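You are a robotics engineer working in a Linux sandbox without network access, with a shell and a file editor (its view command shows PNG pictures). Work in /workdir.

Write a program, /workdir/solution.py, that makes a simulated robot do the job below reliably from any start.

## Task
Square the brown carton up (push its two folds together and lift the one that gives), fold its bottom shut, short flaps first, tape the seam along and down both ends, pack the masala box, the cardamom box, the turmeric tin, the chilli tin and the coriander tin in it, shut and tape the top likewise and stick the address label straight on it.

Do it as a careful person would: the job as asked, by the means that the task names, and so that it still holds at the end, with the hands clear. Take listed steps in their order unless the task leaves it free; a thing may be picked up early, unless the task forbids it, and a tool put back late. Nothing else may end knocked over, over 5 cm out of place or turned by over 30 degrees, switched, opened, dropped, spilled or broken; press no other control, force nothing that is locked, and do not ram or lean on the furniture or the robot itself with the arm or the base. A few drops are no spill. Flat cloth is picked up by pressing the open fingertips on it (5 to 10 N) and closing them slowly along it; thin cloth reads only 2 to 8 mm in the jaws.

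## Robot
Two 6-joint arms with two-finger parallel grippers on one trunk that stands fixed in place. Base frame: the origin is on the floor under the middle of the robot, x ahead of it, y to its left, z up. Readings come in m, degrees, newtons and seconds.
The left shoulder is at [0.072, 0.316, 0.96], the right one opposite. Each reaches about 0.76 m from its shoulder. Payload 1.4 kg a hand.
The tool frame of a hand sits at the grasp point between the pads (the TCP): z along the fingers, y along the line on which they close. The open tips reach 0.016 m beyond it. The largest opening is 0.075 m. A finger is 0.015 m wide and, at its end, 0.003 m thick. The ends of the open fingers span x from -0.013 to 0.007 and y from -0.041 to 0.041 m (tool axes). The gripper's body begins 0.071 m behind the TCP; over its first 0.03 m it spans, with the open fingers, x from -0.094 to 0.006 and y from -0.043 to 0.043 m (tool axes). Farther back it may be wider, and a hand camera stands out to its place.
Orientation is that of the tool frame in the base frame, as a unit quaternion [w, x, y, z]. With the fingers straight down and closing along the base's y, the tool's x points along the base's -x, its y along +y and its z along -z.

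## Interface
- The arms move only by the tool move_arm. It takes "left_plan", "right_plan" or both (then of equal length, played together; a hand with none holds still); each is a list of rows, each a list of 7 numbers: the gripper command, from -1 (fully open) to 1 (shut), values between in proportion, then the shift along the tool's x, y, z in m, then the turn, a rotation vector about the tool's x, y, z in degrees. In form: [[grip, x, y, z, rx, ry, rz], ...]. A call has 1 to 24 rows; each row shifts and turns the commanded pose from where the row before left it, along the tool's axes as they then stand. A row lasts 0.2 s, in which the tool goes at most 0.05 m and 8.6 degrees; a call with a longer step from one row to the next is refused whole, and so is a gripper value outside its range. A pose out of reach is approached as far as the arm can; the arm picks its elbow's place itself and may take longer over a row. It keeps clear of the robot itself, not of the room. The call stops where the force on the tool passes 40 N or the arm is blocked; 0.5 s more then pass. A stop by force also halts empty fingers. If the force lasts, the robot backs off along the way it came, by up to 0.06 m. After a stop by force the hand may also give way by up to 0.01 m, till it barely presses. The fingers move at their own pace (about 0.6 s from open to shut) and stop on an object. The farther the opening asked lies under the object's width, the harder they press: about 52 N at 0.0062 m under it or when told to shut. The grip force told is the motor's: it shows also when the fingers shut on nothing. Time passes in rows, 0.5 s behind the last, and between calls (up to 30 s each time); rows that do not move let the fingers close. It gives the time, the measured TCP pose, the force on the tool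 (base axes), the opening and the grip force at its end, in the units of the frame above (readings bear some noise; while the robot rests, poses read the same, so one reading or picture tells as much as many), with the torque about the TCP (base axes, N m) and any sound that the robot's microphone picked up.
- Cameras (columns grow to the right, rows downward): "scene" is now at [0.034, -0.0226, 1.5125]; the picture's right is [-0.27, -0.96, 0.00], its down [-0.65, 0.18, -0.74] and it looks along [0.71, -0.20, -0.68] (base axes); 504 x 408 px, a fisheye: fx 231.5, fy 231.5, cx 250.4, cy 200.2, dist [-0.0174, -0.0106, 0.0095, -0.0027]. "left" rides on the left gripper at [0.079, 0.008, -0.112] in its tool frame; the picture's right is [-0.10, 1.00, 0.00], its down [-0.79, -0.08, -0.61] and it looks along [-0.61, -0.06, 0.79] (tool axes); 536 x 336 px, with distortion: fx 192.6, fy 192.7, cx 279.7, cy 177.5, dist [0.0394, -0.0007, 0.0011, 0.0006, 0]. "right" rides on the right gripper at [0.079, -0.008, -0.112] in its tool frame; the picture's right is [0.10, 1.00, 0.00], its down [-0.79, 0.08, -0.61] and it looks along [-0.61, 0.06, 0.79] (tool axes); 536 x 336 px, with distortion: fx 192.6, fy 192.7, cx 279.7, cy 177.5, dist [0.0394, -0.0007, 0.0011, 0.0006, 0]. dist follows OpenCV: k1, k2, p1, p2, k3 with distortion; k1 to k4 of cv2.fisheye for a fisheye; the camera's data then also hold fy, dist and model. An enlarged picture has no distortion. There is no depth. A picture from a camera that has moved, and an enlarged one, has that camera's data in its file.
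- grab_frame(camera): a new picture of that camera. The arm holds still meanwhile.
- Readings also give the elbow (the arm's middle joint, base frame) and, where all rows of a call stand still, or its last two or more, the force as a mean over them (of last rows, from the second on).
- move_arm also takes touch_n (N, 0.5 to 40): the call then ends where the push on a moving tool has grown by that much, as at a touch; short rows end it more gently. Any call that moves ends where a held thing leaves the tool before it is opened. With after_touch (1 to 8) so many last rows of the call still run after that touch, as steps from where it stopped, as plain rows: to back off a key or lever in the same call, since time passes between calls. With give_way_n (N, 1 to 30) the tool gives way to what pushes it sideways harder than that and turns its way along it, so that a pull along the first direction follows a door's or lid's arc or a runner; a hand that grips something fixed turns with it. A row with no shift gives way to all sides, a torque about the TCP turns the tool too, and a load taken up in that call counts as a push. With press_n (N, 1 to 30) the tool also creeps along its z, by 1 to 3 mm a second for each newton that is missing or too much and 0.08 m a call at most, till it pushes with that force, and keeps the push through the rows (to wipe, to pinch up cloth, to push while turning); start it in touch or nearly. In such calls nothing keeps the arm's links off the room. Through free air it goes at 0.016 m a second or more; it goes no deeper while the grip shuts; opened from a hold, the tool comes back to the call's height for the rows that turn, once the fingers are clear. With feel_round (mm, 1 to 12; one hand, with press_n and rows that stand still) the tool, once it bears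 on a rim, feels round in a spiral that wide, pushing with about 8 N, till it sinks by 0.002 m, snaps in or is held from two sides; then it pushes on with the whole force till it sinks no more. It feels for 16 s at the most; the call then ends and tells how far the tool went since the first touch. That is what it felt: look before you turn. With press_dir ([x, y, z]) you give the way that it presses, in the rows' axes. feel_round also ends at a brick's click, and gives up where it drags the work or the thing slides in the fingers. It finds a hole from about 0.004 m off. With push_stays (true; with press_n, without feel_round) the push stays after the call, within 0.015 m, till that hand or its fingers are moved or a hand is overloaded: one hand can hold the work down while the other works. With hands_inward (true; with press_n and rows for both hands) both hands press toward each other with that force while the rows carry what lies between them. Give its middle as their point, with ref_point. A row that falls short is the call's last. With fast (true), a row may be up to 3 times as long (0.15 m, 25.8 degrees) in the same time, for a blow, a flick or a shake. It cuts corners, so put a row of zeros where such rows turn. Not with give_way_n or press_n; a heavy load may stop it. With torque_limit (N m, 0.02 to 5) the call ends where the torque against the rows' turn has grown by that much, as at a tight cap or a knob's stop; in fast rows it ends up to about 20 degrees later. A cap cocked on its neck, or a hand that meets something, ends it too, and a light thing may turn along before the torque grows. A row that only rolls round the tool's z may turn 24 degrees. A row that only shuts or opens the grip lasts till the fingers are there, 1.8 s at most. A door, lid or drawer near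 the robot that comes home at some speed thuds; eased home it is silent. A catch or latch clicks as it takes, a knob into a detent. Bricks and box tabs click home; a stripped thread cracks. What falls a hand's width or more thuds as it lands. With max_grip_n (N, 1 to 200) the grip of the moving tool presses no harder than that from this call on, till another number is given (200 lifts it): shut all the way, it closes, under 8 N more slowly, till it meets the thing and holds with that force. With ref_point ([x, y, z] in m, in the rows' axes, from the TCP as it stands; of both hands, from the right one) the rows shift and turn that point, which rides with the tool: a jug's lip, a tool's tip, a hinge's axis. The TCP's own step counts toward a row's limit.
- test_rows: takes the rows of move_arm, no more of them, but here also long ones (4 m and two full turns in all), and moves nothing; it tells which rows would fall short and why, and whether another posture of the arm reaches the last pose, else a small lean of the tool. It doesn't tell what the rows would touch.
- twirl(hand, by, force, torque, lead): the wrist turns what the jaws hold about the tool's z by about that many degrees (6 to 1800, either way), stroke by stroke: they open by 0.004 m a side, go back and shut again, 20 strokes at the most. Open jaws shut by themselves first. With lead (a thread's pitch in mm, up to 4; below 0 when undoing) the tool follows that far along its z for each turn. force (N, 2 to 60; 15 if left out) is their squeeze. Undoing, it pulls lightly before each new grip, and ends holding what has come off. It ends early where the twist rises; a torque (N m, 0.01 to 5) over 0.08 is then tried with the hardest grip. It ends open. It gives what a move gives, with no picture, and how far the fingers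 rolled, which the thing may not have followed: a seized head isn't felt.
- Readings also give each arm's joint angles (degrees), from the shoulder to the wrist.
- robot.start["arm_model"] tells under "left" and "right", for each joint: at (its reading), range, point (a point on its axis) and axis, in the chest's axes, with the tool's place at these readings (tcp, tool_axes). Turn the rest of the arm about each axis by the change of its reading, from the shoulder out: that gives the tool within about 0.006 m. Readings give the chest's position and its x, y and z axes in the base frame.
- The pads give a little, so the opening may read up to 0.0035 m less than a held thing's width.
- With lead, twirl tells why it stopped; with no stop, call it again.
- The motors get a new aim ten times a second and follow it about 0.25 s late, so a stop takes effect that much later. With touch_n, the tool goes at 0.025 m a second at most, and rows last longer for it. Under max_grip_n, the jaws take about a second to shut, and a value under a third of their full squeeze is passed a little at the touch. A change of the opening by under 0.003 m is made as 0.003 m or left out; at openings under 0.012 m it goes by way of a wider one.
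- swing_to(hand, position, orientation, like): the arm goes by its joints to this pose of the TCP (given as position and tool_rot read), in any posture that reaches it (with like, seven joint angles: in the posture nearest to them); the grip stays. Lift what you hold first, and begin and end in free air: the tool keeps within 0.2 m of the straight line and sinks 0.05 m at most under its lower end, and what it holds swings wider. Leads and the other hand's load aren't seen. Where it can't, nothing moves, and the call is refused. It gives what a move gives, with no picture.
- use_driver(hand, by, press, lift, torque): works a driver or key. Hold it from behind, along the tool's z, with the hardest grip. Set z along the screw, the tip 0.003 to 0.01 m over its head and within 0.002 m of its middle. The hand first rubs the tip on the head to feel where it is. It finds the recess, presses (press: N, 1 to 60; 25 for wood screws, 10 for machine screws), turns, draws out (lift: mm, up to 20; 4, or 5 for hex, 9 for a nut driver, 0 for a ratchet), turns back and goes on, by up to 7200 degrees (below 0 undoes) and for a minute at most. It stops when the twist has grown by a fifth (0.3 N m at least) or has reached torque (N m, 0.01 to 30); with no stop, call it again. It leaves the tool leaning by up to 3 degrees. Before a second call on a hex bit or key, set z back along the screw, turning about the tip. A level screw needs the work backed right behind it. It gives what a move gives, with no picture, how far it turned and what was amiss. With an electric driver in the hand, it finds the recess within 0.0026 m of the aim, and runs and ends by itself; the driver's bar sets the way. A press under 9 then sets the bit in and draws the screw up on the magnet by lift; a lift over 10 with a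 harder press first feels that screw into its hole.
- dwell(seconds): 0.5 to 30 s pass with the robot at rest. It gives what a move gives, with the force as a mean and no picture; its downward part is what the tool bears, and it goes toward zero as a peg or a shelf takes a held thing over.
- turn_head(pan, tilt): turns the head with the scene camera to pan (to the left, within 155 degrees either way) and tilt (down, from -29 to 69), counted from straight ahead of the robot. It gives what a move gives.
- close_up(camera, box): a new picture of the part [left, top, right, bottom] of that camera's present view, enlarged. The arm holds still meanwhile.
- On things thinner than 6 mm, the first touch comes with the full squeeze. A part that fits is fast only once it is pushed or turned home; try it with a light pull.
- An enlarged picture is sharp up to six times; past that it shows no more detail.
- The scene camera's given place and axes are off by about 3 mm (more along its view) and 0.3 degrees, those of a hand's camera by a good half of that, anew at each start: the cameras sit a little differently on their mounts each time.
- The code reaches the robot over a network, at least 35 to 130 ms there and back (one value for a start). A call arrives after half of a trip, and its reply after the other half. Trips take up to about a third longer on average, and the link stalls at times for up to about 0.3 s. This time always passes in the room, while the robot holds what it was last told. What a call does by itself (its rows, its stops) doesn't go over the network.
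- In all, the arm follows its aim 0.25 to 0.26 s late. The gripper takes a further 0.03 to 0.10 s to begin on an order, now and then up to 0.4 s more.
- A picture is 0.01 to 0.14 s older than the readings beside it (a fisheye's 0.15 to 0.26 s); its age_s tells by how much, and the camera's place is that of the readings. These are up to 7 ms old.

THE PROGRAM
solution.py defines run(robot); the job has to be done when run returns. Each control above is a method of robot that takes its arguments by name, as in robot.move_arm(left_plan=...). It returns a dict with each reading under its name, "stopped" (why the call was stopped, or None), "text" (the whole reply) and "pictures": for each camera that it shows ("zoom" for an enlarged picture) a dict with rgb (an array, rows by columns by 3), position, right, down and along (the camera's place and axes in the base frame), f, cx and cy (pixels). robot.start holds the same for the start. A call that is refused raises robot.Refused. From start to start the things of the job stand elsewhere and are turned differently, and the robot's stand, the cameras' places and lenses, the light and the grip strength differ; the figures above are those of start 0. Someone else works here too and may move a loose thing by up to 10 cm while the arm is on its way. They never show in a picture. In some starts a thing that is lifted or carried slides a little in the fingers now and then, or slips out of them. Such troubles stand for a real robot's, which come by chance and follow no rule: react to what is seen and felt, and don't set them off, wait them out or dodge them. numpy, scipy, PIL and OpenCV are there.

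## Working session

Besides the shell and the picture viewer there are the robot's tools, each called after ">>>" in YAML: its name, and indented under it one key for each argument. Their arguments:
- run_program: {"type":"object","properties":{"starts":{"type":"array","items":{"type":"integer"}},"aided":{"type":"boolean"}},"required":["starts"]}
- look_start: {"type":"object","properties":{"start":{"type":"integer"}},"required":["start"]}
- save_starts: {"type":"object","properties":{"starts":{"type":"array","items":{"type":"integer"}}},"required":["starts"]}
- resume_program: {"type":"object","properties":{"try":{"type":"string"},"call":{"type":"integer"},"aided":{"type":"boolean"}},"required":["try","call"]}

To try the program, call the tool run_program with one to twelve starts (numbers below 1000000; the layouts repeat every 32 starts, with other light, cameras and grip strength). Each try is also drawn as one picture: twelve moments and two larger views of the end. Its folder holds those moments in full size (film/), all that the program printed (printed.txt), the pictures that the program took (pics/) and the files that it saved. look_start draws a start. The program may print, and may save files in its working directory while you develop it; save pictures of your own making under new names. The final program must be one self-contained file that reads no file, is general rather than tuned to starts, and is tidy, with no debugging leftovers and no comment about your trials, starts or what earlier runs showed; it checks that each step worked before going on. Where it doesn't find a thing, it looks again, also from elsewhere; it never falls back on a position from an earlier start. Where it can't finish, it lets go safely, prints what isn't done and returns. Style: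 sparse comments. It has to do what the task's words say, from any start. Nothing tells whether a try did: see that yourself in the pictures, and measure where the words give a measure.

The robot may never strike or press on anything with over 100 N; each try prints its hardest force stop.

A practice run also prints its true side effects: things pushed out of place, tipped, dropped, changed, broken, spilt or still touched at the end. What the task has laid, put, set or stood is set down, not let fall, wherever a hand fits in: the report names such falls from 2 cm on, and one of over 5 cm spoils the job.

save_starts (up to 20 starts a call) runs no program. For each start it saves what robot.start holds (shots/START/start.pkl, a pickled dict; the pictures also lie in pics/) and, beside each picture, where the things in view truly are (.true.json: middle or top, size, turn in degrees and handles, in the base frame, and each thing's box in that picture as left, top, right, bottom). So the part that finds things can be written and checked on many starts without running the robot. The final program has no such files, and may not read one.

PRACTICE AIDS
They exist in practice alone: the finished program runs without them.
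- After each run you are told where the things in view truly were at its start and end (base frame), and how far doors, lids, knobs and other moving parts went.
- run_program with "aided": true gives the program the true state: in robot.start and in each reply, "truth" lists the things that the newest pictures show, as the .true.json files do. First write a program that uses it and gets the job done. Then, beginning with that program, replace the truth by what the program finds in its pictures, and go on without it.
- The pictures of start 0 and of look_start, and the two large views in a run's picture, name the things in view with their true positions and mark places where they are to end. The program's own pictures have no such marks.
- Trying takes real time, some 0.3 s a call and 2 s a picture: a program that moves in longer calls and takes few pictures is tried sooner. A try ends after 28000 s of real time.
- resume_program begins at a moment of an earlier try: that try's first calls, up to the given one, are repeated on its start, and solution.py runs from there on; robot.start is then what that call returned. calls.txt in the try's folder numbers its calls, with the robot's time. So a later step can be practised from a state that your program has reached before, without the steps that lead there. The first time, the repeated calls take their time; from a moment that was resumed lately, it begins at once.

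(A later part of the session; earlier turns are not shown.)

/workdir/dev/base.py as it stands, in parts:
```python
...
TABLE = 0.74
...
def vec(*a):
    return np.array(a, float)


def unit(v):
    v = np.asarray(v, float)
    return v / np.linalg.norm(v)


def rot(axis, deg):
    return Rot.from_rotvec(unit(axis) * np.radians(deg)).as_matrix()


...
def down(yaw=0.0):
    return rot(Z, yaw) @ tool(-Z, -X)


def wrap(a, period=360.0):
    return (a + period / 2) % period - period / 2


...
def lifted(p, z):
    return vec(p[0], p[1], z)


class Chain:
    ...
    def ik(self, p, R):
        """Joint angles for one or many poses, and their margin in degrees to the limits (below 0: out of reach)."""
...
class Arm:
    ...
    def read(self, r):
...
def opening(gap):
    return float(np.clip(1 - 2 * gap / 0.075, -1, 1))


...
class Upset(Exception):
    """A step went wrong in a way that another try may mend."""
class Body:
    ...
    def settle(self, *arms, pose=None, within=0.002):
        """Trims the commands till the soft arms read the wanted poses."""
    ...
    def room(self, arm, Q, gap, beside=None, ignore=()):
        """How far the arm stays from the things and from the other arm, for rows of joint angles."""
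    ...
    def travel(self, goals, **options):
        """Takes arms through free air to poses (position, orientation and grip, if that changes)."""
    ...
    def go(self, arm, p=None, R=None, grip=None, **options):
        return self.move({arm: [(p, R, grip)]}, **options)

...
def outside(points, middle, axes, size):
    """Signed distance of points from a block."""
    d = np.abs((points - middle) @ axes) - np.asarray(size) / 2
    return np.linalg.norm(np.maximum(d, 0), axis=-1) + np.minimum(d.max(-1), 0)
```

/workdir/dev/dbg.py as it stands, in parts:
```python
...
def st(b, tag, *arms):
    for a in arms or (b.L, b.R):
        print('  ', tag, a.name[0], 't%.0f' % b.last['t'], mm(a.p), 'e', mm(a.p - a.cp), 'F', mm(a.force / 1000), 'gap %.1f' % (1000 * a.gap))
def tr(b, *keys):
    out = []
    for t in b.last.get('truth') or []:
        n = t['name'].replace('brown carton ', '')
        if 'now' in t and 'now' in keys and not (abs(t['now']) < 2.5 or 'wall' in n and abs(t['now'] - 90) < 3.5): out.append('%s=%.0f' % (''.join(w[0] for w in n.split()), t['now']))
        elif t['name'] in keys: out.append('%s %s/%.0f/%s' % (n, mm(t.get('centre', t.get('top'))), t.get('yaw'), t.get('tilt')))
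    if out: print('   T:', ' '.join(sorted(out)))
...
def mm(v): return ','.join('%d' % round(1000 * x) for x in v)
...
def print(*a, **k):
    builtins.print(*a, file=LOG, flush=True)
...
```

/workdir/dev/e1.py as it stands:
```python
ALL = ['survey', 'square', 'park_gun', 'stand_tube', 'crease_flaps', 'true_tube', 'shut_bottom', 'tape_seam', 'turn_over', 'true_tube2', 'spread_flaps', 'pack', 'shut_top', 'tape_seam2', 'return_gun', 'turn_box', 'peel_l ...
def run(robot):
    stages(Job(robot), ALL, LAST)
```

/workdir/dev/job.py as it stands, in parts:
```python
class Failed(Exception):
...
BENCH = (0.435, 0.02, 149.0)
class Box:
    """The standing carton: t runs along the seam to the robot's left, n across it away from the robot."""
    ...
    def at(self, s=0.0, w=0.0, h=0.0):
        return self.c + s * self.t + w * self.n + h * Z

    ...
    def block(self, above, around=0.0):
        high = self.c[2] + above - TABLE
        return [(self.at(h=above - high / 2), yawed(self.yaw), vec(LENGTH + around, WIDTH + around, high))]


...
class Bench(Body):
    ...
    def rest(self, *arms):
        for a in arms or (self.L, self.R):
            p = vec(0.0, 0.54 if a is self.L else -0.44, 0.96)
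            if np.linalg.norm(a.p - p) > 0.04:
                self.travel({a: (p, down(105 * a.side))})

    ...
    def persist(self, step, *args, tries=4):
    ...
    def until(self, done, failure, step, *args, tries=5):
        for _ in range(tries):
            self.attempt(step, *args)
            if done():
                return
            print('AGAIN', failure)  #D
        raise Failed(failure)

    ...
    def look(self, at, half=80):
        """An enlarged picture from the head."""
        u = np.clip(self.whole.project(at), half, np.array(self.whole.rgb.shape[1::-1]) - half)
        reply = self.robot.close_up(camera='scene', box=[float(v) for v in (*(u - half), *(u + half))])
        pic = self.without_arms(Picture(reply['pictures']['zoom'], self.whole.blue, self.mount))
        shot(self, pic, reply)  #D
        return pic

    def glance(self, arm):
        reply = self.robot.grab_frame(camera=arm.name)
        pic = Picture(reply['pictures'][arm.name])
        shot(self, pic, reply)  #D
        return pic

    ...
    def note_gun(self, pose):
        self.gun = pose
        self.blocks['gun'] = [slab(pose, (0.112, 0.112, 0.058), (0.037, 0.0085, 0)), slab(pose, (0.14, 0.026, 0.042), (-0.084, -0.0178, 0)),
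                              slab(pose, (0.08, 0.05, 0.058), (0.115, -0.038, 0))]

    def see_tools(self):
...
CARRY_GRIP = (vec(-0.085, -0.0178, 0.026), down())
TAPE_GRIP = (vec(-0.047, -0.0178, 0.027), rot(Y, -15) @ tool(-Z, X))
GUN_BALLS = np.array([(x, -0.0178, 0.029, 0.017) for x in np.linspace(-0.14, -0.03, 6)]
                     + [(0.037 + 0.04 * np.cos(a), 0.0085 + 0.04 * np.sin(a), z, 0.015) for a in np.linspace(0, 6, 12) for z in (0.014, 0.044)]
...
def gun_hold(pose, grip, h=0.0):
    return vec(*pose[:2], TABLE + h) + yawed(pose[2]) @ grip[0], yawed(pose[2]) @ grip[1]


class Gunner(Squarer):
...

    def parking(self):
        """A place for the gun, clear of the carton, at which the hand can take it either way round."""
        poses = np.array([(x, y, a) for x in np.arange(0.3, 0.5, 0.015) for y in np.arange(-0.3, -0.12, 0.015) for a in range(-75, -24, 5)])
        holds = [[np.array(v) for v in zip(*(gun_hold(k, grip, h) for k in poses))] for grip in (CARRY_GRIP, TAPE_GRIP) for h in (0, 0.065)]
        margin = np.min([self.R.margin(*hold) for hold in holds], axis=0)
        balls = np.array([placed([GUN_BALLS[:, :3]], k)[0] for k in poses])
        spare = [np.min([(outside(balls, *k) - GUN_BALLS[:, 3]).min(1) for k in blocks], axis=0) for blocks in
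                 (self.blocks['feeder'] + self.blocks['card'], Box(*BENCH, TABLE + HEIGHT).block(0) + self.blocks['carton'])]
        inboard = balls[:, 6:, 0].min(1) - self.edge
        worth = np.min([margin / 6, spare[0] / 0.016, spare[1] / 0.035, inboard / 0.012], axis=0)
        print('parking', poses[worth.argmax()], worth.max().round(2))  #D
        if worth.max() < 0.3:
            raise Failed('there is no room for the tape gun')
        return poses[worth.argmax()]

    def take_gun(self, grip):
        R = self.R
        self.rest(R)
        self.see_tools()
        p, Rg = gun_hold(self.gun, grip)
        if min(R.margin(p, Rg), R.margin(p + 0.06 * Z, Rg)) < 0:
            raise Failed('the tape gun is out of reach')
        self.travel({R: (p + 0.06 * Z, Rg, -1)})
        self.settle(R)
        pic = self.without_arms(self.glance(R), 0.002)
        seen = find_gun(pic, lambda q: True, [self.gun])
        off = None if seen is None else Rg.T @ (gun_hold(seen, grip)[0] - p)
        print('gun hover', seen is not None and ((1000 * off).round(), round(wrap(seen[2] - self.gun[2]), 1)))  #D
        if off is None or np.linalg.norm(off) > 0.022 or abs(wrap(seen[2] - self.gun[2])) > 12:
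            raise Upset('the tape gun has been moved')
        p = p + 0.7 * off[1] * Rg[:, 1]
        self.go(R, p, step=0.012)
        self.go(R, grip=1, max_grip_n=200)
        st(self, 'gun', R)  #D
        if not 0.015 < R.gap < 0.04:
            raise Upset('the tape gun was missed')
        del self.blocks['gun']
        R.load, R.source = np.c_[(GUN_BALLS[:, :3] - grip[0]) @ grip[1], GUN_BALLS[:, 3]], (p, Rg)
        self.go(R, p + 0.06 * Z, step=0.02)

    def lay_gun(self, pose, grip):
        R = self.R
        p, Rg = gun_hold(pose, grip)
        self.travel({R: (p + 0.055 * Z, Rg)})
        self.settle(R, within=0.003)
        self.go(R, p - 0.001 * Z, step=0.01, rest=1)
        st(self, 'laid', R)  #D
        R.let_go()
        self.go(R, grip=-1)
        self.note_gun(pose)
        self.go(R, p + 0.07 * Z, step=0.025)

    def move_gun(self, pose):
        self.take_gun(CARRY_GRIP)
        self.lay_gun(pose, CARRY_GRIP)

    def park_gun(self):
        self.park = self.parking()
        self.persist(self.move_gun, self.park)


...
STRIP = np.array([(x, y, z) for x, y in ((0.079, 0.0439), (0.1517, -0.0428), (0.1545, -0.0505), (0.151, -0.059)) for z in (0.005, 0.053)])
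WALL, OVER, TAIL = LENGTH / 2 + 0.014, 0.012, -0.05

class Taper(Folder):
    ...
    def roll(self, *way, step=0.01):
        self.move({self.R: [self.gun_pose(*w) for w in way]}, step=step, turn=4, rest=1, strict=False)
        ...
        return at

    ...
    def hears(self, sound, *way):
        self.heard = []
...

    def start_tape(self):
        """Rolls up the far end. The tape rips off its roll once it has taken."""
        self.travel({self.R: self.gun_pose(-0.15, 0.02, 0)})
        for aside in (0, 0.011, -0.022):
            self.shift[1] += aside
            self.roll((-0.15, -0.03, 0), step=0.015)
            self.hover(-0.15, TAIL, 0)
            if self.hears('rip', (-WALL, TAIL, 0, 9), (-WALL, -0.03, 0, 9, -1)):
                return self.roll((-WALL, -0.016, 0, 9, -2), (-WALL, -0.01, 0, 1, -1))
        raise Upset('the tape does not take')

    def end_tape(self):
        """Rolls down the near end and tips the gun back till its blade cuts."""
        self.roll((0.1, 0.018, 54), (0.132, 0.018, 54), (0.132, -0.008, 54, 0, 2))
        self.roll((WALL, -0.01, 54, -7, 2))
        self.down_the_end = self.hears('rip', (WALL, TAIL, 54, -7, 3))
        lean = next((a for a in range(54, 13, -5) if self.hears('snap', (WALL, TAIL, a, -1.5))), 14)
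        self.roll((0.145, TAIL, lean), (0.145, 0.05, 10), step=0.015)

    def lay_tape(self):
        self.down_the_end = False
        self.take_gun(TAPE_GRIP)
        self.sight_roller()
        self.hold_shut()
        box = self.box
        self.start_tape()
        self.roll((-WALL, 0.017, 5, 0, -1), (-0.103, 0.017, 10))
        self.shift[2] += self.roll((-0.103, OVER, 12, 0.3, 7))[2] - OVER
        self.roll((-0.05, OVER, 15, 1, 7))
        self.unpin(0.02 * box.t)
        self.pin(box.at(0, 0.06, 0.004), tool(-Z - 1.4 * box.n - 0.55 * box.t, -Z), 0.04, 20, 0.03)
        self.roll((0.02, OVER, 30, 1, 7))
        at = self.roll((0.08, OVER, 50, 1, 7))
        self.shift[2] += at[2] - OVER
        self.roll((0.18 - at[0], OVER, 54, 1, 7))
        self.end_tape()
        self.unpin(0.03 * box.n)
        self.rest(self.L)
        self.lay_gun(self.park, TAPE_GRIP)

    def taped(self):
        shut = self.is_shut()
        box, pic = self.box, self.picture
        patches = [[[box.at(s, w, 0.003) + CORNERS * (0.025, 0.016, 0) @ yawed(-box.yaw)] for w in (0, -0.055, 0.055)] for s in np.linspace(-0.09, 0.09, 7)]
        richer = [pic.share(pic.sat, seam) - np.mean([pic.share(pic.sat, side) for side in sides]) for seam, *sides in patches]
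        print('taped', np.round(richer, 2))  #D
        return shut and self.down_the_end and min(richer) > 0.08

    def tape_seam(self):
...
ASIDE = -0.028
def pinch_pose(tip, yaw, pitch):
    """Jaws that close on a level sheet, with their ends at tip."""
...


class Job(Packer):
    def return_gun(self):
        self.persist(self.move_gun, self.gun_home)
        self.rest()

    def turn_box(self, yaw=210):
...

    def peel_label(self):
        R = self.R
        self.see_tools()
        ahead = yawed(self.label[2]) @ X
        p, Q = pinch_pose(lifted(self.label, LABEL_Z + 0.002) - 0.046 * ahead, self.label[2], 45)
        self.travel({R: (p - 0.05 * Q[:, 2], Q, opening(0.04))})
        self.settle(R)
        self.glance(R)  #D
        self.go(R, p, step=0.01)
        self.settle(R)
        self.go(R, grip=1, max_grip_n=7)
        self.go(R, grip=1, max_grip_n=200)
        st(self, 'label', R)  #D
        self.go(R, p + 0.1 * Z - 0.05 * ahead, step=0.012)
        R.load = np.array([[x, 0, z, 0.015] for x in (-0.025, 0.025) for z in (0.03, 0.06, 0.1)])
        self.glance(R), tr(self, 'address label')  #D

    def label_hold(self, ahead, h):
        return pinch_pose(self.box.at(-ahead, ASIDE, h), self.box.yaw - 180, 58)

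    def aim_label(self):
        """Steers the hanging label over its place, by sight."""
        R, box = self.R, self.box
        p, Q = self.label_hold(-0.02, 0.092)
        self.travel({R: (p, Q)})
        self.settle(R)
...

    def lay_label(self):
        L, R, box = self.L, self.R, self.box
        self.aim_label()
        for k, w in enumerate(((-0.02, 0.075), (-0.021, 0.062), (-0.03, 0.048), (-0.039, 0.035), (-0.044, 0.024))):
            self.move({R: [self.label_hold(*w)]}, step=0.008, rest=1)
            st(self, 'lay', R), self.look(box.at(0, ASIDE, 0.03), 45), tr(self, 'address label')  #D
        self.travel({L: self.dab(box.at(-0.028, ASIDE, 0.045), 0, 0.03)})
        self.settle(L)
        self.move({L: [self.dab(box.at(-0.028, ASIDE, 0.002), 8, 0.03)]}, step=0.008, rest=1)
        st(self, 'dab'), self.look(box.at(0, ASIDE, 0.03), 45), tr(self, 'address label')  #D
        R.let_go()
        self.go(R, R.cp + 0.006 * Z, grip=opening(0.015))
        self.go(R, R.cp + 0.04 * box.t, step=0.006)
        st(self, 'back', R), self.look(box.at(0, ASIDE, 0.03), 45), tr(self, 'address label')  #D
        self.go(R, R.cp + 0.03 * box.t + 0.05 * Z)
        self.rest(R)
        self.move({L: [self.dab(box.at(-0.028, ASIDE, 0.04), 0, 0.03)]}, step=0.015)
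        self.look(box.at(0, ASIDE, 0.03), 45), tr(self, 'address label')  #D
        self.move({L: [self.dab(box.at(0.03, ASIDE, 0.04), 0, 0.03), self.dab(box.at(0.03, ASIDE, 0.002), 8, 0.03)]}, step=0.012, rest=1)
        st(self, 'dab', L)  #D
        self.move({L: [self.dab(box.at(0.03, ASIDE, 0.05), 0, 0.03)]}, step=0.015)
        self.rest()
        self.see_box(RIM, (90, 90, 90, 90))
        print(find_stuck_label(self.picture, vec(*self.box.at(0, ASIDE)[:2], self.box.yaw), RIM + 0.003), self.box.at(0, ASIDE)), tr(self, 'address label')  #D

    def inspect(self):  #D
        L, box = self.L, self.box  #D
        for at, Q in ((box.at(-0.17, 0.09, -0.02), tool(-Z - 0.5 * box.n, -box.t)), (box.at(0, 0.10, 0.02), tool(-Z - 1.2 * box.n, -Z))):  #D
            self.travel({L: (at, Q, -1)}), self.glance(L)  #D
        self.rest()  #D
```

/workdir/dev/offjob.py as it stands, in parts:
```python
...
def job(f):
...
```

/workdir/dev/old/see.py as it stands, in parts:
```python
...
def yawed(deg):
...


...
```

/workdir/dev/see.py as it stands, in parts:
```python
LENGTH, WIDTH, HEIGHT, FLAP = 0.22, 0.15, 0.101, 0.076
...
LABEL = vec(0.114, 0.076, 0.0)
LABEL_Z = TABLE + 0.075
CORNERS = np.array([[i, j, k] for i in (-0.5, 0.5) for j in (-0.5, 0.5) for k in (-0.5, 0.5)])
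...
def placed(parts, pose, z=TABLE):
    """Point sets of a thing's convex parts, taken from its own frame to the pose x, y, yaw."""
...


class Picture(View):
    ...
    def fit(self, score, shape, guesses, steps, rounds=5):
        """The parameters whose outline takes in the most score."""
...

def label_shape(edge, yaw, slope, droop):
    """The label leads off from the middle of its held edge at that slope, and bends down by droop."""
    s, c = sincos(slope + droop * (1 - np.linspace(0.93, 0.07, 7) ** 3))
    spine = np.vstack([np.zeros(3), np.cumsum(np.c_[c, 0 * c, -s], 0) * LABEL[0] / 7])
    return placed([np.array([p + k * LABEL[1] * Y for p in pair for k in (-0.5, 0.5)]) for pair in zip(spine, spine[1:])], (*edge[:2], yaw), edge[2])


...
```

View /tmp/m.png

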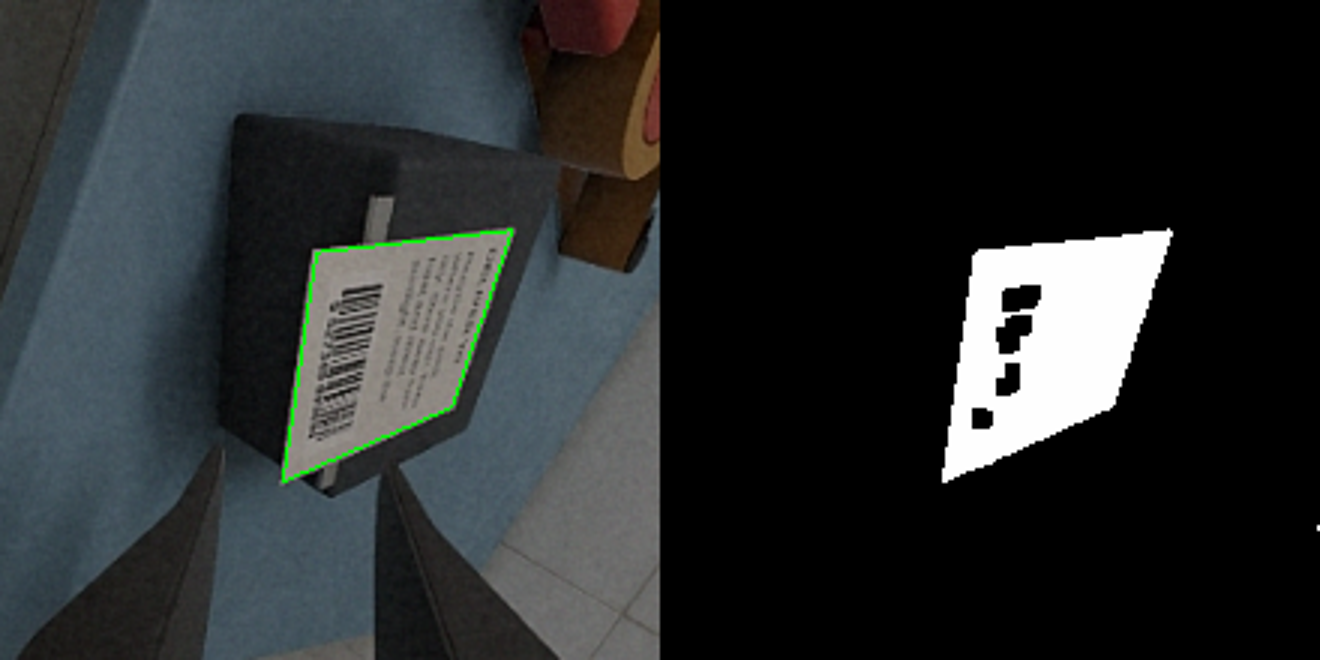

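```bash
cd /workdir/dev; python3 - <<'E'
s=open('see.py').read()
s=s.replace('''def label_shape(''','''def find_label_near(pic, near):
    """Middle of the label at close range, where its size tells how far off it is."""
    score = 2.0 * cv2.morphologyEx(((pic.val > 0.45) & (pic.sat < 0.2)).astype(np.uint8), cv2.MORPH_CLOSE, np.ones((9, 9), np.uint8)) - 1
    middle = lifted(near, LABEL_Z)

    def shape(x):
        return [placed([CORNERS * LABEL], x, LABEL_Z)[0] + x[3] * unit(middle - pic.o)]

    x = pic.fit(score, shape, [(*near, 0)], (0.006, 0.006, 4, 0.01))
    if pic.share(score, shape(x)) > 0.75 and abs(wrap(x[2] - near[2])) < 12:
        return shape(x)[0].mean(0)


def label_shape(''')
open('see.py','w').write(s)

s=open('job.py').read()
# gun
s=s.replace('''GUN_BALLS = np.array(''','''GRIPS = [(vec(x, -0.0178, 0.026), yawed(a) @ rot(Y, b) @ rot(X, c) @ down())
         for b in (0, -18, 18, -36, 36) for c in (0, -18, 18) for x in (-0.085, -0.115, -0.06) for a in (0, 180)]
GUN_BALLS = np.array(''',1)
s=s.replace('''        R = self.R
        self.rest(R)
        self.see_tools()
        p, Rg = gun_hold(self.gun, grip)
        if min(R.margin(p, Rg), R.margin(p + 0.06 * Z, Rg)) < 0:
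            raise Failed('the tape gun is out of reach')
        self.travel({R: (p + 0.06 * Z, Rg, -1)})
''','''        R = self.R
        p, Rg = gun_hold(self.gun, grip)
        self.travel({R: (p + 0.06 * Z, Rg, opening(0.06))})
''')
s=s.replace('''        self.go(R, grip=-1)
        self.note_gun(pose)''','''        self.go(R, grip=opening(0.06))
        self.note_gun(pose)''')
s=s.replace('''    def move_gun(self, pose):
        self.take_gun(CARRY_GRIP)
        self.lay_gun(pose, CARRY_GRIP)

    def park_gun(self):
        self.park = self.parking()
        self.persist(self.move_gun, self.park)
''','''    def ease(self, pose, grips):
        """How well each grip takes the gun there: at 1 it has all the reach and room that it needs, below 0 too little."""
        p, Q = (np.array(v) for v in zip(*(gun_hold(pose, grip, h) for h in (0, 0.06) for grip in grips)))
        q, margin = self.R.chain.ik(p, Q)
        return np.minimum(margin / 3, self.room(self.R, q, 0.06, ignore=('table', 'gun')) / 0.006 + 0.5).reshape(2, -1).min(0).clip(None, 1)

    def move_gun(self, goal):
        """Takes the gun to the goal or, if no grip does for both places, a part of the way."""
        here = self.ease(self.gun, GRIPS)
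        for share in (1, 0.7, 0.4, 0):
            pose = vec(*goal[:2], self.gun[2] + share * wrap(goal[2] - self.gun[2])) if share == 1 else self.free_place(goal[2], share)
            if (ease := np.minimum(here, self.ease(pose, GRIPS))).max() > 0:
                grip = GRIPS[np.argmax(ease > 0.8 * ease.max())]
                print('gun move', self.gun.round(3), pose.round(3), np.argmax(ease > 0.8 * ease.max()), ease.max().round(2))  #D
                self.take_gun(grip)
                return self.lay_gun(pose, grip)
        raise Failed('the tape gun is out of reach')

    def free_place(self, yaw, share):
        yaw = self.gun[2] + share * wrap(yaw - self.gun[2])
        poses = [vec(x, y, yaw) for x in np.arange(0.3, 0.5, 0.02) for y in np.arange(-0.4, -0.12, 0.02)]
        return poses[np.argmax(self.gun_room(poses))]

    def gun_at(self, goal):
        self.rest(self.R)
        self.see_tools()
        return np.linalg.norm(self.gun[:2] - goal[:2]) < 0.015 and abs(wrap(self.gun[2] - goal[2])) < 8

    def bring_gun(self, goal):
        if not self.gun_at(goal):
            self.until(lambda: self.gun_at(goal), 'the tape gun is not in its place', self.move_gun, goal)

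    def park_gun(self):
        self.park = self.parking()
        self.bring_gun(self.park)
''')
s=s.replace('''    def parking(self):
''','''    def gun_room(self, poses):
        """At 1 the gun lies well on the table and clear of everything."""
        balls = np.array([placed([GUN_BALLS[:, :3]], k)[0] for k in poses])
        spare = [np.min([(outside(balls, *k) - GUN_BALLS[:, 3]).min(1) for k in blocks], axis=0) for blocks in
                 (self.blocks['feeder'] + self.blocks['card'], Box(*BENCH, TABLE + HEIGHT).block(0) + self.blocks['carton'])]
        return np.min([spare[0] / 0.016, spare[1] / 0.035, (balls[:, 6:, 0].min(1) - self.edge) / 0.012], axis=0)

    def parking(self):
''')
a=s.index("        balls = np.array([placed([GUN_BALLS[:, :3]], k)[0] for k in poses])", s.index("def parking"))
b=s.index("        print('parking'")
s=s[:a]+"        worth = np.minimum(margin / 6, self.gun_room(poses))\n"+s[b:]
s=s.replace('''        self.down_the_end = False
        self.take_gun(TAPE_GRIP)
''','''        self.tape_ran = False
        self.bring_gun(self.park)
        self.take_gun(TAPE_GRIP)
''')
# tails
s=s.replace("WALL, OVER, TAIL = LENGTH / 2 + 0.014, 0.012, -0.05","WALL, OVER, TAIL = LENGTH / 2 + 0.014, 0.012, -0.044")
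s=s.replace("(-WALL, TAIL, 0, 9), (-WALL, -0.03, 0, 9, -1)):","(-WALL, TAIL, 0, 9, -1), (-WALL, -0.03, 0, 9, -1)):")
s=s.replace('''        self.down_the_end = self.hears('rip', (WALL, TAIL, 54, -7, 3))
''','''        for onto in (1, 2.5, 4):
            if self.roll((WALL, TAIL, 54, -7, onto))[2] < TAIL + 0.008:
                break
''')
s=s.replace("        self.end_tape()\n","        self.end_tape()\n        self.tape_ran = True\n")
s=s.replace('''        print('taped', np.round(richer, 2))  #D
        return shut and self.down_the_end and min(richer) > 0.08
''','''        tail, *sides = [pic.share(pic.sat - pic.hue / 60, [box.at(LENGTH / 2, w, -0.034) + CORNERS * (0, 0.016, 0.012) @ yawed(-box.yaw)]) for w in (0, -0.052, 0.052)]
        print('taped', np.round(richer, 2), round(tail - np.mean(sides), 2))  #D
        return shut and self.tape_ran and min(richer) > 0.08 and tail - np.mean(sides) > 0.06
''')
s=s.replace("        self.persist(self.move_gun, self.gun_home)\n        self.rest()\n","        self.bring_gun(self.gun_home)\n")
# label
a=s.index("    def peel_label(self):"); b=s.index("    def label_hold(")
s=s[:a]+'''    def peel_label(self):
        R = self.R
        self.see_tools()
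        ahead, middle = yawed(self.label[2]) @ X, lifted(self.label, LABEL_Z)
        p, Q = pinch_pose(middle + 0.002 * Z - 0.046 * ahead, self.label[2], 45)
        self.travel({R: (p - 0.05 * Q[:, 2], Q, opening(0.04))})
        self.settle(R)
        seen = find_label_near(self.glance(R), self.label)
        print('label hover', seen is not None and mm((seen - middle) @ yawed(self.label[2])))  #D
        if seen is None or np.linalg.norm(seen - middle) > 0.025:
            raise Upset('the label has been moved')
        p = p + 0.6 * (seen - middle)
        self.go(R, p, step=0.01)
        self.settle(R)
        self.glance(R)  #D
        self.go(R, grip=1, max_grip_n=7)
        self.go(R, grip=1, max_grip_n=200)
        st(self, 'label', R)  #D
        if not 0.0008 < R.gap < 0.008:
            raise Upset('the label was missed')
        R.load = np.array([[x, 0, z, 0.015] for x in (-0.025, 0.025) for z in (0.03, 0.06, 0.1)])
        self.go(R, p + 0.1 * Z - 0.05 * ahead, step=0.012)
        self.glance(R), tr(self, 'address label')  #D

'''+s[b:]
s=s.replace('''    def lay_label(self):
        L, R, box = self.L, self.R, self.box
        self.aim_label()
''','''    def lay_label(self):
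        L, R, box = self.L, self.R, self.box
        self.aim_label()
''')
a=s.index("    def inspect(self):")
s=s[:a]
s=s.replace("self.look(box.at(0, ASIDE, 0.03), 45), tr(self, 'address label')  #D\n        self.travel({L: self.dab","tr(self, 'address label')  #D\n        self.look(box.at(0, ASIDE, 0.03), 45)  #D\n        self.travel({L: self.dab")
open('job.py','w').write(s)
s=open('e1.py').read()
s=s.replace(", 'inspect'","")
open('e1.py','w').write(s)
E
./upto lay_label; cat > t39.py <<'E'
from offjob import *
b = job('/workdir/runs/084_start56/mark_543_tape_seam2.pkl')
print(b.gun, b.park, b.gun_home)
for pose in (b.gun, b.park, b.gun_home, vec(0.527, -0.151, -116), vec(0.45, -0.2, -116), vec(0.45, -0.2, 150), vec(0.45, -0.2, 60)):
    t0 = time.time(); e = b.ease(pose, GRIPS); print(pose, e.max().round(2), (e > 0).sum(), e[:2].round(2), round(time.time() - t0, 2), b.free_place(-50, 0.5))
E
python3 t39.py
```

```text
[  0.375  -0.3   -60.   ] [  0.375  -0.3   -60.   ] [ 0.387 -0.33   2.425]
[  0.375  -0.3   -60.   ] 1.0 83 [1. 1.] 0.07 [  0.46  -0.4  -55.  ]
[  0.375  -0.3   -60.   ] 1.0 83 [1. 1.] 0.03 [  0.46  -0.4  -55.  ]
[ 0.387 -0.33   2.425] 1.0 36 [  1.   -14.89] 0.03 [  0.46  -0.4  -55.  ]
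[   0.527   -0.151 -116.   ] -0.89 0 [-6.81 -8.17] 0.04 [  0.46  -0.4  -55.  ]
[   0.45   -0.2  -116.  ] 1.0 14 [-6.08 -4.19] 0.03 [  0.46  -0.4  -55.  ]
[  0.45  -0.2  150.  ] 1.0 24 [-6.56  1.  ] 0.04 [  0.46  -0.4  -55.  ]
[ 0.45 -0.2  60.  ] 1.0 60 [1.   0.49] 0.04 [  0.46  -0.4  -55.  ]
```

```bash
cd /workdir/dev; python3 - <<'E'
s=open('job.py').read()
s=s.replace('''        poses = [vec(x, y, yaw) for x in np.arange(0.3, 0.5, 0.02) for y in np.arange(-0.4, -0.12, 0.02)]
        return poses[np.argmax(self.gun_room(poses))]''','''        poses = np.array([(x, y, yaw) for x in np.arange(0.3, 0.5, 0.02) for y in np.arange(-0.4, -0.12, 0.02)])
        return poses[np.argmax(np.minimum(self.gun_room(poses), 1) - np.linalg.norm(poses[:, :2] - self.park[:2], axis=1))]''')
s=s.replace("pose = vec(*goal[:2], self.gun[2] + share * wrap(goal[2] - self.gun[2])) if share == 1 else self.free_place(goal[2], share)","pose = goal if share == 1 else self.free_place(goal[2], share)")
open('job.py','w').write(s)
E
./upto lay_label
```

```text
(no output)
```

>>> run_program:
  starts: [64,65,66,67]
  aided: true

```text
start 64: the program ran to its end; ended at 215 s after 102 calls; force stops 0; side effects: none; picture: runs/087_start64/film.png
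truly, at the start (base frame, m): masala box middle [0.46, 0.426, 0.758], turned 59.0 degrees; brown carton inside top [0.485, 0.128, 0.818], turned -104.0 degrees; cardamom box middle [0.586, 0.473, 0.758], turned -104.0 degrees; turmeric tin middle [0.677, 0.32, 0.76], turned 44.0 degrees; chilli tin middle [0.341, 0.356, 0.76], turned -115.0 degrees; coriander tin middle [0.684, 0.105, 0.76], turned -145.0 degrees; address label middle [0.406, -0.443, 0.815], turned -112.0 degrees; brown carton right bottom flap middle [0.401, -0.041, 0.744], turned to -0.0 degrees (shut 90.0, open 0.0); brown carton back bottom flap middle [0.406, -0.006, 0.751], turned to 0.0 degrees (shut 90.0, open 0.0); brown carton back wall middle [0.492, -0.028, 0.751], turned to 178.0 degrees (shut 90.0, open 0.0); brown carton front bottom flap middle [0.442, 0.139, 0.742], turned to 0.0 degrees (shut 90.0, open 0.0); brown carton left bottom flap middle [0.455, 0.172, 0.748], turned to 0.0 degrees (shut 90.0, open 0.0); brown carton back top flap middle [0.579, -0.049, 0.751], turned to 0.0 degrees (shut 90.0, open 0.0); brown carton left wall middle [0.537, 0.152, 0.748], turned to 2.0 degrees (shut 90.0, open 0.0); red tape gun middle [0.539, -0.281, 0.769], turned 2.0 degrees; brown carton front top flap middle [0.615, 0.096, 0.742], turned to 0.0 degrees (shut 90.0, open 0.0)
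truly, at the end (base frame, m): masala box middle [0.46, 0.426, 0.758], turned 59.0 degrees; brown carton inside top [0.485, 0.128, 0.818], turned -104.0 degrees; cardamom box middle [0.586, 0.473, 0.758], turned -104.0 degrees; turmeric tin middle [0.677, 0.32, 0.76], turned 44.0 degrees; chilli tin middle [0.341, 0.356, 0.76], turned -115.0 degrees; coriander tin middle [0.684, 0.105, 0.76], turned -145.0 degrees; address label middle [0.406, -0.443, 0.815], turned -112.0 degrees
truly, parts that move: brown carton right bottom flap turns from 90 (shut) to 0 (open) degrees: -0 at the start, -0 to -0 on the way, -0 at the end; brown carton back bottom flap turns from 90 (shut) to 0 (open) degrees: 0 at the start, 0 to 0 on the way, 0 at the end; brown carton back wall turns from 90 (shut) to 0 (open) degrees: 178 at the start, 178 to 178 on the way, 178 at the end; brown carton front bottom flap turns from 90 (shut) to 0 (open) degrees: 0 at the start, 0 to 0 on the way, 0 at the end; brown carton left bottom flap turns from 90 (shut) to 0 (open) degrees: 0 at the start, 0 to 0 on the way, 0 at the end; brown carton back top flap turns from 90 (shut) to 0 (open) degrees: 0 at the start, 0 to 0 on the way, 0 at the end; brown carton left wall turns from 90 (shut) to 0 (open) degrees: 2 at the start, 2 to 2 on the way, 2 at the end; brown carton front top flap turns from 90 (shut) to 0 (open) degrees: 0 at the start, 0 to 0 on the way, 0 at the end
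FAILED square the goods could not be moved out of the way

start 65: the program ran to its end; ended at 338 s after 165 calls; force stops 4, the hardest at 40 N; side effects: none; picture: runs/087_start65/film.png
truly, at the start (base frame, m): brown carton middle [0.354, 0.114, 0.742], turned -67.0 degrees; masala box middle [0.6, 0.451, 0.758], turned 135.0 degrees; brown carton inside top [0.312, 0.096, 0.818], turned -67.0 degrees; cardamom box middle [0.317, 0.455, 0.758], turned -159.0 degrees; turmeric tin middle [0.444, 0.369, 0.76], turned 114.0 degrees; chilli tin middle [0.361, 0.55, 0.76], turned -108.0 degrees; coriander tin middle [0.413, 0.284, 0.76], turned -9.0 degrees; address label middle [0.345, -0.41, 0.815], turned -82.0 degrees; brown carton back bottom flap middle [0.33, -0.059, 0.751], turned to 0.0 degrees (shut 90.0, open 0.0); brown carton front bottom flap middle [0.272, 0.079, 0.742], turned to 0.0 degrees (shut 90.0, open 0.0); brown carton left bottom flap middle [0.262, 0.113, 0.748], turned to 0.0 degrees (shut 90.0, open 0.0); brown carton back wall middle [0.412, -0.024, 0.751], turned to 178.0 degrees (shut 90.0, open 0.0); brown carton left wall middle [0.34, 0.146, 0.748], turned to 2.0 degrees (shut 90.0, open 0.0); brown carton back top flap middle [0.494, 0.01, 0.751], turned to 0.0 degrees (shut 90.0, open 0.0); brown carton front top flap middle [0.435, 0.148, 0.742], turned to 0.0 degrees (shut 90.0, open 0.0); brown carton left top flap middle [0.418, 0.179, 0.748], turned to 0.0 degrees (shut 90.0, open 0.0)
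truly, at the end (base frame, m): brown carton middle [0.386, 0.137, 0.742], turned -86.0 degrees; masala box middle [0.6, 0.451, 0.758], turned 135.0 degrees; brown carton inside top [0.341, 0.135, 0.818], turned -86.0 degrees; cardamom box middle [0.317, 0.455, 0.758], turned -159.0 degrees; turmeric tin middle [0.443, 0.46, 0.76], turned 126.0 degrees; chilli tin middle [0.415, 0.58, 0.76], turned -104.0 degrees; coriander tin middle [0.279, 0.601, 0.76], turned 48.0 degrees; address label middle [0.345, -0.41, 0.815], turned -82.0 degrees; label feeder middle [0.37, -0.406, 0.777], turned -82.0 degrees; brown carton left bottom flap middle [0.294, 0.236, 0.819], turned to 0.0 degrees (shut 90.0, open 0.0); red tape gun middle [0.311, -0.215, 0.769], turned -21.0 degrees
truly, parts that move: brown carton back bottom flap turns from 90 (shut) to 0 (open) degrees: 0 at the start, 0 to 0.1 on the way, 0.1 at the end; brown carton front bottom flap turns from 90 (shut) to 0 (open) degrees: 0 at the start, 0 to 0.1 on the way, 0.1 at the end; brown carton left bottom flap turns from 90 (shut) to 0 (open) degrees: 0 at the start, 0 to 0 on the way, 0 at the end; brown carton back wall turns from 90 (shut) to 0 (open) degrees: 178 at the start, 45 to 178 on the way, 95.9 at the end; brown carton left wall turns from 90 (shut) to 0 (open) degrees: 2 at the start, 2 to 103.8 on the way, 102.9 at the end; brown carton back top flap turns from 90 (shut) to 0 (open) degrees: 0 at the start, 0 to 0 on the way, 0 at the end; brown carton front top flap turns from 90 (shut) to 0 (open) degrees: 0 at the start, 0 to 0 on the way, 0 at the end; brown carton left top flap turns from 90 (shut) to 0 (open) degrees: 0 at the start, 0 to 0 on the way, 0 at the end
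FAILED park_gun the tape gun is not in its place

start 66: the program ran to its end; ended at 286 s after 124 calls; force stops 0; side effects: none; picture: runs/087_start66/film.png
truly, at the start (base frame, m): masala box middle [0.378, 0.426, 0.758], turned -6.0 degrees; brown carton inside top [0.456, 0.168, 0.818], turned -120.0 degrees; cardamom box middle [0.659, 0.379, 0.758], turned -106.0 degrees; turmeric tin middle [0.619, 0.585, 0.76], turned 94.0 degrees; chilli tin middle [0.512, 0.554, 0.76], turned -97.0 degrees; coriander tin middle [0.548, 0.383, 0.76], turned 50.0 degrees; address label middle [0.397, -0.371, 0.815], turned -89.0 degrees; label feeder middle [0.423, -0.37, 0.777], turned -89.0 degrees; red tape gun middle [0.488, -0.181, 0.769], turned 2.0 degrees; brown carton right top flap middle [0.477, -0.057, 0.744], turned to -0.0 degrees (shut 90.0, open 0.0); brown carton right wall middle [0.403, -0.016, 0.744], turned to 2.0 degrees (shut 90.0, open 0.0); brown carton back top flap middle [0.498, -0.029, 0.751], turned to 0.0 degrees (shut 90.0, open 0.0); brown carton right bottom flap middle [0.33, 0.027, 0.744], turned to -0.0 degrees (shut 90.0, open 0.0); brown carton back wall middle [0.421, 0.015, 0.751], turned to 178.0 degrees (shut 90.0, open 0.0)
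truly, at the end (base frame, m): brown carton middle [0.418, 0.104, 0.866], turned -118.0 degrees; masala box middle [0.368, 0.522, 0.758], turned 35.0 degrees; brown carton inside top [0.485, 0.068, 0.911], turned -118.0 degrees; cardamom box middle [0.659, 0.379, 0.758], turned -106.0 degrees; turmeric tin middle [0.619, 0.585, 0.76], turned 94.0 degrees; chilli tin middle [0.512, 0.554, 0.76], turned -97.0 degrees; coriander tin middle [0.326, 0.609, 0.76], turned 167.0 degrees; address label middle [0.397, -0.371, 0.815], turned -89.0 degrees; brown carton right bottom flap middle [0.408, -0.057, 0.951], turned to -0.7 degrees (shut 90.0, open 0.0); brown carton back bottom flap middle [0.506, -0.021, 0.955], turned to -0.5 degrees (shut 90.0, open 0.0); brown carton front bottom flap middle [0.418, 0.104, 0.955], turned to 0.8 degrees (shut 90.0, open 0.0); brown carton right wall middle [0.408, -0.057, 0.866], turned to 62.7 degrees (shut 90.0, open 0.0); brown carton back wall middle [0.506, -0.021, 0.866], turned to 117.3 degrees (shut 90.0, open 0.0); brown carton left bottom flap middle [0.515, 0.139, 0.951], turned to 0.2 degrees (shut 90.0, open 0.0); brown carton left wall middle [0.515, 0.139, 0.866], turned to 62.7 degrees (shut 90.0, open 0.0); brown carton right top flap middle [0.408, -0.056, 0.782], turned to 0.4 degrees (shut 90.0, open 0.0)
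truly, parts that move: brown carton right top flap turns from 90 (shut) to 0 (open) degrees: -0 at the start, -0 to 0.4 on the way, 0.4 at the end; brown carton right wall turns from 90 (shut) to 0 (open) degrees: 2 at the start, 2 to 135 on the way, 62.7 at the end; brown carton back top flap turns from 90 (shut) to 0 (open) degrees: 0 at the start, 0 to 0 on the way, 0 at the end; brown carton right bottom flap turns from 90 (shut) to 0 (open) degrees: -0 at the start, -0.7 to -0 on the way, -0.7 at the end; brown carton back wall turns from 90 (shut) to 0 (open) degrees: 178 at the start, 45 to 178 on the way, 117.3 at the end; brown carton left bottom flap turns from 90 (shut) to 0 (open) degrees: 0 at the start, 0 to 0.4 on the way, 0.2 at the end; brown carton front bottom flap turns from 90 (shut) to 0 (open) degrees: 0 at the start, 0 to 0.8 on the way, 0.8 at the end; brown carton left wall turns from 90 (shut) to 0 (open) degrees: 2 at the start, 2 to 104.1 on the way, 62.7 at the end
FAILED stand_tube stopped in row 5 (right hand): the held thing left the tool; the commanded pose is now the measured one

start 67: the program ran to its end; ended at 173 s after 92 calls; force stops 0; side effects: none; picture: runs/087_start67/film.png
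truly, at the start (base frame, m): brown carton middle [0.424, 0.126, 0.742], turned -91.0 degrees; masala box middle [0.315, 0.299, 0.758], turned -98.0 degrees; brown carton inside top [0.379, 0.127, 0.818], turned -91.0 degrees; cardamom box middle [0.584, 0.362, 0.758], turned 14.0 degrees; turmeric tin middle [0.396, 0.35, 0.76], turned -86.0 degrees; chilli tin middle [0.507, 0.467, 0.76], turned 75.0 degrees; coriander tin middle [0.622, 0.484, 0.76], turned -100.0 degrees; address label middle [0.494, -0.416, 0.815], turned -95.0 degrees; brown carton back bottom flap middle [0.332, -0.022, 0.751], turned to 0.0 degrees (shut 90.0, open 0.0); brown carton back wall middle [0.421, -0.024, 0.751], turned to 178.0 degrees (shut 90.0, open 0.0); brown carton front bottom flap middle [0.335, 0.128, 0.742], turned to 0.0 degrees (shut 90.0, open 0.0); brown carton left bottom flap middle [0.34, 0.163, 0.748], turned to 0.0 degrees (shut 90.0, open 0.0); brown carton left wall middle [0.425, 0.161, 0.748], turned to 2.0 degrees (shut 90.0, open 0.0); brown carton back top flap middle [0.51, -0.026, 0.751], turned to 0.0 degrees (shut 90.0, open 0.0); brown carton front top flap middle [0.513, 0.124, 0.742], turned to 0.0 degrees (shut 90.0, open 0.0); brown carton left top flap middle [0.509, 0.159, 0.748], turned to 0.0 degrees (shut 90.0, open 0.0)
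truly, at the end (base frame, m): brown carton middle [0.424, 0.126, 0.742], turned -91.0 degrees; masala box middle [0.315, 0.299, 0.758], turned -98.0 degrees; brown carton inside top [0.379, 0.127, 0.818], turned -91.0 degrees; cardamom box middle [0.584, 0.362, 0.758], turned 14.0 degrees; turmeric tin middle [0.398, 0.464, 0.76], turned -69.0 degrees; chilli tin middle [0.507, 0.467, 0.76], turned 75.0 degrees; coriander tin middle [0.622, 0.484, 0.76], turned -100.0 degrees; address label middle [0.494, -0.416, 0.815], turned -95.0 degrees
truly, parts that move: brown carton back bottom flap turns from 90 (shut) to 0 (open) degrees: 0 at the start, 0 to 0 on the way, 0 at the end; brown carton back wall turns from 90 (shut) to 0 (open) degrees: 178 at the start, 178 to 178 on the way, 178 at the end; brown carton front bottom flap turns from 90 (shut) to 0 (open) degrees: 0 at the start, 0 to 0 on the way, 0 at the end; brown carton left bottom flap turns from 90 (shut) to 0 (open) degrees: 0 at the start, 0 to 0 on the way, 0 at the end; brown carton left wall turns from 90 (shut) to 0 (open) degrees: 2 at the start, 2 to 2 on the way, 2 at the end; brown carton back top flap turns from 90 (shut) to 0 (open) degrees: 0 at the start, 0 to 0 on the way, 0 at the end; brown carton front top flap turns from 90 (shut) to 0 (open) degrees: 0 at the start, 0 to 0 on the way, 0 at the end; brown carton left top flap turns from 90 (shut) to 0 (open) degrees: 0 at the start, 0 to 0 on the way, 0 at the end
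FAILED square the goods could not be moved out of the way
```

```bash
cd /workdir; for s in 64 67 65 66; do echo "### $s"; sed 's/array//g; s/np.float64//g; s/brown carton /bc /g; s/   */ /g' runs/087_start$s/log.txt | cut -c1-150 | awk '!s[$0]++' | head -48; done
```

```text
### 64
table 0.329 [-0.692 0.696] [ 0.764 -0.204 0.232] [-1.4 0.1 2. 2.4 -2.4 -4.9]
seen flat [ 0.51 0.045 -13.172]
== survey @9 t=14 cpu=2
seen flat [ 0.509 0.044 -13.172]
hover coriander tin 48 -23 116 0
UPSET the coriander tin has been moved
hover coriander tin 48 -24 128 0
hover coriander tin 48 -23 124 0
hover coriander tin 48 -28 140 0
hover coriander tin 48 -21 124 0
hover coriander tin 48 -24 132 0
hover coriander tin 48 -19 116 0
hover coriander tin 48 -28 132 0
hover coriander tin 48 -24 120 0
hover coriander tin 48 -23 131 0
hover coriander tin 48 -21 117 0
hover coriander tin 48 -18 120 0
FAILED square the goods could not be moved out of the way
### 67
table 0.281 [-0.64 0.744] [ 0.74 -0.044 0.396] [-3.1 2.9 1.6 2.2 -0.5 2.5]
seen flat 421,51 0 err -1,0 0.6 None
== survey @10 t=15 cpu=2
seen flat 421,52 0 err -2,0 0.6 None
hover turmeric tin 0 1 4 0
 grip l t24 394,353,768 e 0,0,0 F -2,-1,1 gap 52.4
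 put l t29 396,463,768 e -5,-2,3 F 1,0,8 gap 52.4
hover masala box 0 22 -20 90
UPSET the masala box has been moved
seen masala box 249,288 174 err -66,-11 -88.4 
UPSET the masala box is not under the hand
seen masala box 250,289 173 err -65,-10 -88.9 
hover masala box 0 41 52 85
hover masala box 0 22 -19 88
seen masala box 250,287 177 err -65,-12 -84.8 
hover masala box 0 22 -20 88
seen masala box 224,306 106 err -91,7 24.0 
hover masala box 0 86 32 -28
seen masala box 250,288 174 err -65,-11 -87.6 
hover masala box 0 41 54 82
seen masala box 249,288 -6 err -66,-11 -88.3 
hover masala box 0 41 54 84
seen masala box 217,296 90 err -98,-3 8.5 
hover masala box 0 100 1 -12
seen masala box 224,316 105 err -91,17 23.1 
hover masala box 0 83 42 -28
seen masala box 249,287 174 err -66,-12 -87.6 
FAILED square the goods could not be moved out of the way
 T: bc 424,126,742/-91/0
### 65
table 0.233 [-0.644 0.748] [ 0.668 -0.144 0.3 ] [-5.1 -0.6 1.1 -1.2 0. -3.4]
seen flat 382,46 24 err -1,1 0.7 None
== survey @11 t=16 cpu=3
seen flat 382,46 24 err -1,1 0.8 None
hover turmeric tin 0 2 5 0
 grip l t26 443,373,770 e -1,-1,2 F -2,-1,2 gap 52.5
 put l t30 443,465,770 e 0,0,6 F -2,0,8 gap 52.8
hover coriander tin 0 -2 5 0
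 grip l t38 414,284,769 e 0,-2,1 F -1,0,1 gap 52.5
 put l t46 278,615,772 e 0,0,7 F 0,2,11 gap 52.5
 drawn l t68 384,186,764 e -13,-7,5 F 0,-4,13 gap 0.0
 drawn r t68 335,-2,769 e 4,-12,4 F 6,-1,16 gap 0.0
seen flat 390,80 1 err -1,0 0.7 None
 drawn l t106 354,185,764 e 3,-14,3 F 3,-5,12 gap 0.0
 drawn r t106 354,-4,770 e 3,-8,4 F -1,-6,9 gap 0.0
seen flat 385,88 1 err -1,1 0.3 None
deep dict_values([(0.00026534979816994486), (0.0011002882860121632)])
 touch l t143 379,286,751 e -1,2,4 F 1,10,10 gap 0.0
 touch r t143 386,-97,756 e -13,-30,1 F -4,-8,9 gap 0.0
 squeezed l t148 374,282,753 e 2,26,-23 F -3,19,6 gap 0.0
 squeezed r t148 400,-88,781 e -10,-71,-31 F 6,-18,1 gap 0.0
 T: bc 385,160,742/-86/0 bw=170 lw=10
 T: bc 386,159,742/-89/0 bw=136 lw=44
seen tube 389,87 2,31 err 1,3 0.7 None
 hooked l t188 384,291,750 e 0,-1,10 F 0,10,15 gap 0.0
 hooked r t188 385,99,907 e 3,16,16 F -4,-3,8 gap 43.7
 T: bc 387,164,743/-88/1 bw=76 lw=104 rw=104
 over r t198 375,143,864 e -1,0,23 F 1,-9,28 gap 42.4
 T: bc 384,137,742/-87/0 bw=45 rw=135
seen tube 391,62 4,85 err 0,0 -0.2 None
== square @94 t=210 cpu=12
parking [ 0.3 -0.18 -25. ] 2.7
gun move [ 0.438 -0.229 2.475] [ 0.3 -0.18 -25. ] 10 1.0
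gun hover (([ 4., 5., -2.]), (-3.0))
 gun r t221 379,-250,774 e 0,-3,9 F 1,2,19 gap 28.6
 [t=228.8] STOP stopped in row 7 (right hand): the force on the tool passed its limit at 40 N 
UPSET move_gun stopped in row 7 (right hand): the force on the tool passed its limit at 40 N (the readings are from after the stop); the commanded pos
AGAIN the tape gun is not in its place
gun move [ 0.44 -0.234 5.375] [ 0.3 -0.18 -25. ] 10 1.0
gun hover (([ 3., 4., -1.]), (-2.8))
 [t=250.8] STOP stopped in row 6 (right hand): the force on the tool passed its limit at 40 N 
UPSET move_gun stopped in row 6 (right hand): the force on the tool passed its limit at 40 N (the readings are from after the stop); the commanded pos
gun move [ 0.44 -0.235 5.2 ] [ 0.3 -0.18 -25. ] 10 1.0
gun hover (([ 5., 5., -2.]), (-2.3))
 gun r t273 380,-259,774 e -1,-5,9 F 1,1,20 gap 28.6
 [t=281.6] STOP stopped in row 7 (right hand): the force on the tool passed its limit at 40 N 
gun move [ 0.449 -0.239 4.8 ] [ 0.3 -0.18 -25. ] 10 1.0
gun hover (([ 4., 4., -1.]), (-2.8))
### 66
table 0.281 [-0.596 0.796] [ 0.724 -0.136 0.296] [-2.1 -0.3 0.2 -3.2 -1.7 -0.2]
seen chilli tin 515,561 0 err 3,7 -83.0 
seen flat [ 0.459 0.081 -29.438]
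== survey @11 t=15 cpu=3
seen flat [ 0.458 0.08 -29. ]
hover masala box 0 -2 -1 1
 grip l t24 378,426,769 e 0,0,1 F -2,-1,1 gap 46.8
 put l t30 368,525,770 e -4,0,5 F -1,-1,6 gap 46.8
hover coriander tin 0 -6 2 0
 grip l t42 548,386,773 e 3,1,5 F 1,0,2 gap 52.3
 put l t51 325,609,773 e -1,-6,7 F 0,-1,14 gap 52.5
 drawn l t78 308,224,768 e -7,7,1 F 3,2,3 gap 0.0
 drawn r t78 386,35,768 e -16,-8,6 F -3,-3,10 gap 0.0
seen flat 375,143 6 err -1,0 0.4 None
 drawn l t118 372,226,765 e -17,4,5 F -5,2,12 gap 0.0
 drawn r t118 342,35,770 e 7,9,3 F 0,1,10 gap 0.0
seen flat 387,126 -4 err -2,0 0.4 None
deep dict_values([(-0.001734650201830057), (0.0005002882860123403)])
 touch l t156 398,327,752 e 0,5,4 F 2,14,9 gap 0.0
 touch r t156 373,-59,757 e -16,-34,1 F -5,-12,5 gap 0.0
 squeezed l t163 397,324,753 e 8,32,-27 F 1,22,6 gap 0.0
 squeezed r t163 385,-51,783 e -24,-81,-38 F 3,-19,0 gap 0.0
 T: bc 398,208,742/-92/0 bw=168 lw=12 rw=12
 T: bc 394,208,742/-94/0 bw=134 lw=46 rw=46
seen tube 388,135 -3,34 err 0,2 0.8 None
 hooked l t207 397,335,751 e -5,-5,10 F 2,8,11 gap 0.0
 hooked r t207 386,135,896 e 4,5,6 F -3,-6,1 gap 42.6
 T: bc 393,213,744/-93/1 bw=76 lw=104 rw=104
 over r t217 380,181,851 e 4,9,20 F -2,-5,17 gap 42.0
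 T: bc 386,203,742/-93/0 bw=45 rw=135
seen tube 390,147 -2,85 err 2,-2 0.5 None
== square @97 t=231 cpu=12
parking [ 0.315 -0.15 -30. ] 1.96
gun move [ 0.489 -0.18 2.4 ] [ 0.315 -0.15 -30. ] 4 1.0
gun hover (([ 9., -0., 0.]), (-1.7))
 gun r t243 431,-200,765 e 2,1,-1 F -2,-1,1 gap 21.8
 laid r t252 255,-138,766 e 1,-2,1 F -2,-1,1 gap 21.8
== park_gun @115 t=262 cpu=15
seen tube 390,148 -2,85 err 2,-2 0.5 None
 TIGHT route right [ 0.031 -0.008 -0.008] take_flap
 flap r t278 278,225,904 e -3,1,-8 F 0,1,-3 gap 2.5
 T: bbf=-3 bc 392,225,744/-93/2 bw=97 lw=83 rw=83
 [t=285.8] STOP stopped in row 5 (right hand): the held thing left the tool
FAILED stand_tube stopped in row 5 (right hand): the held thing left the tool; the commanded pose is now the measured one
 T: bc 418,104,866/-118/90 bw=117 lw=63 rw=63
```

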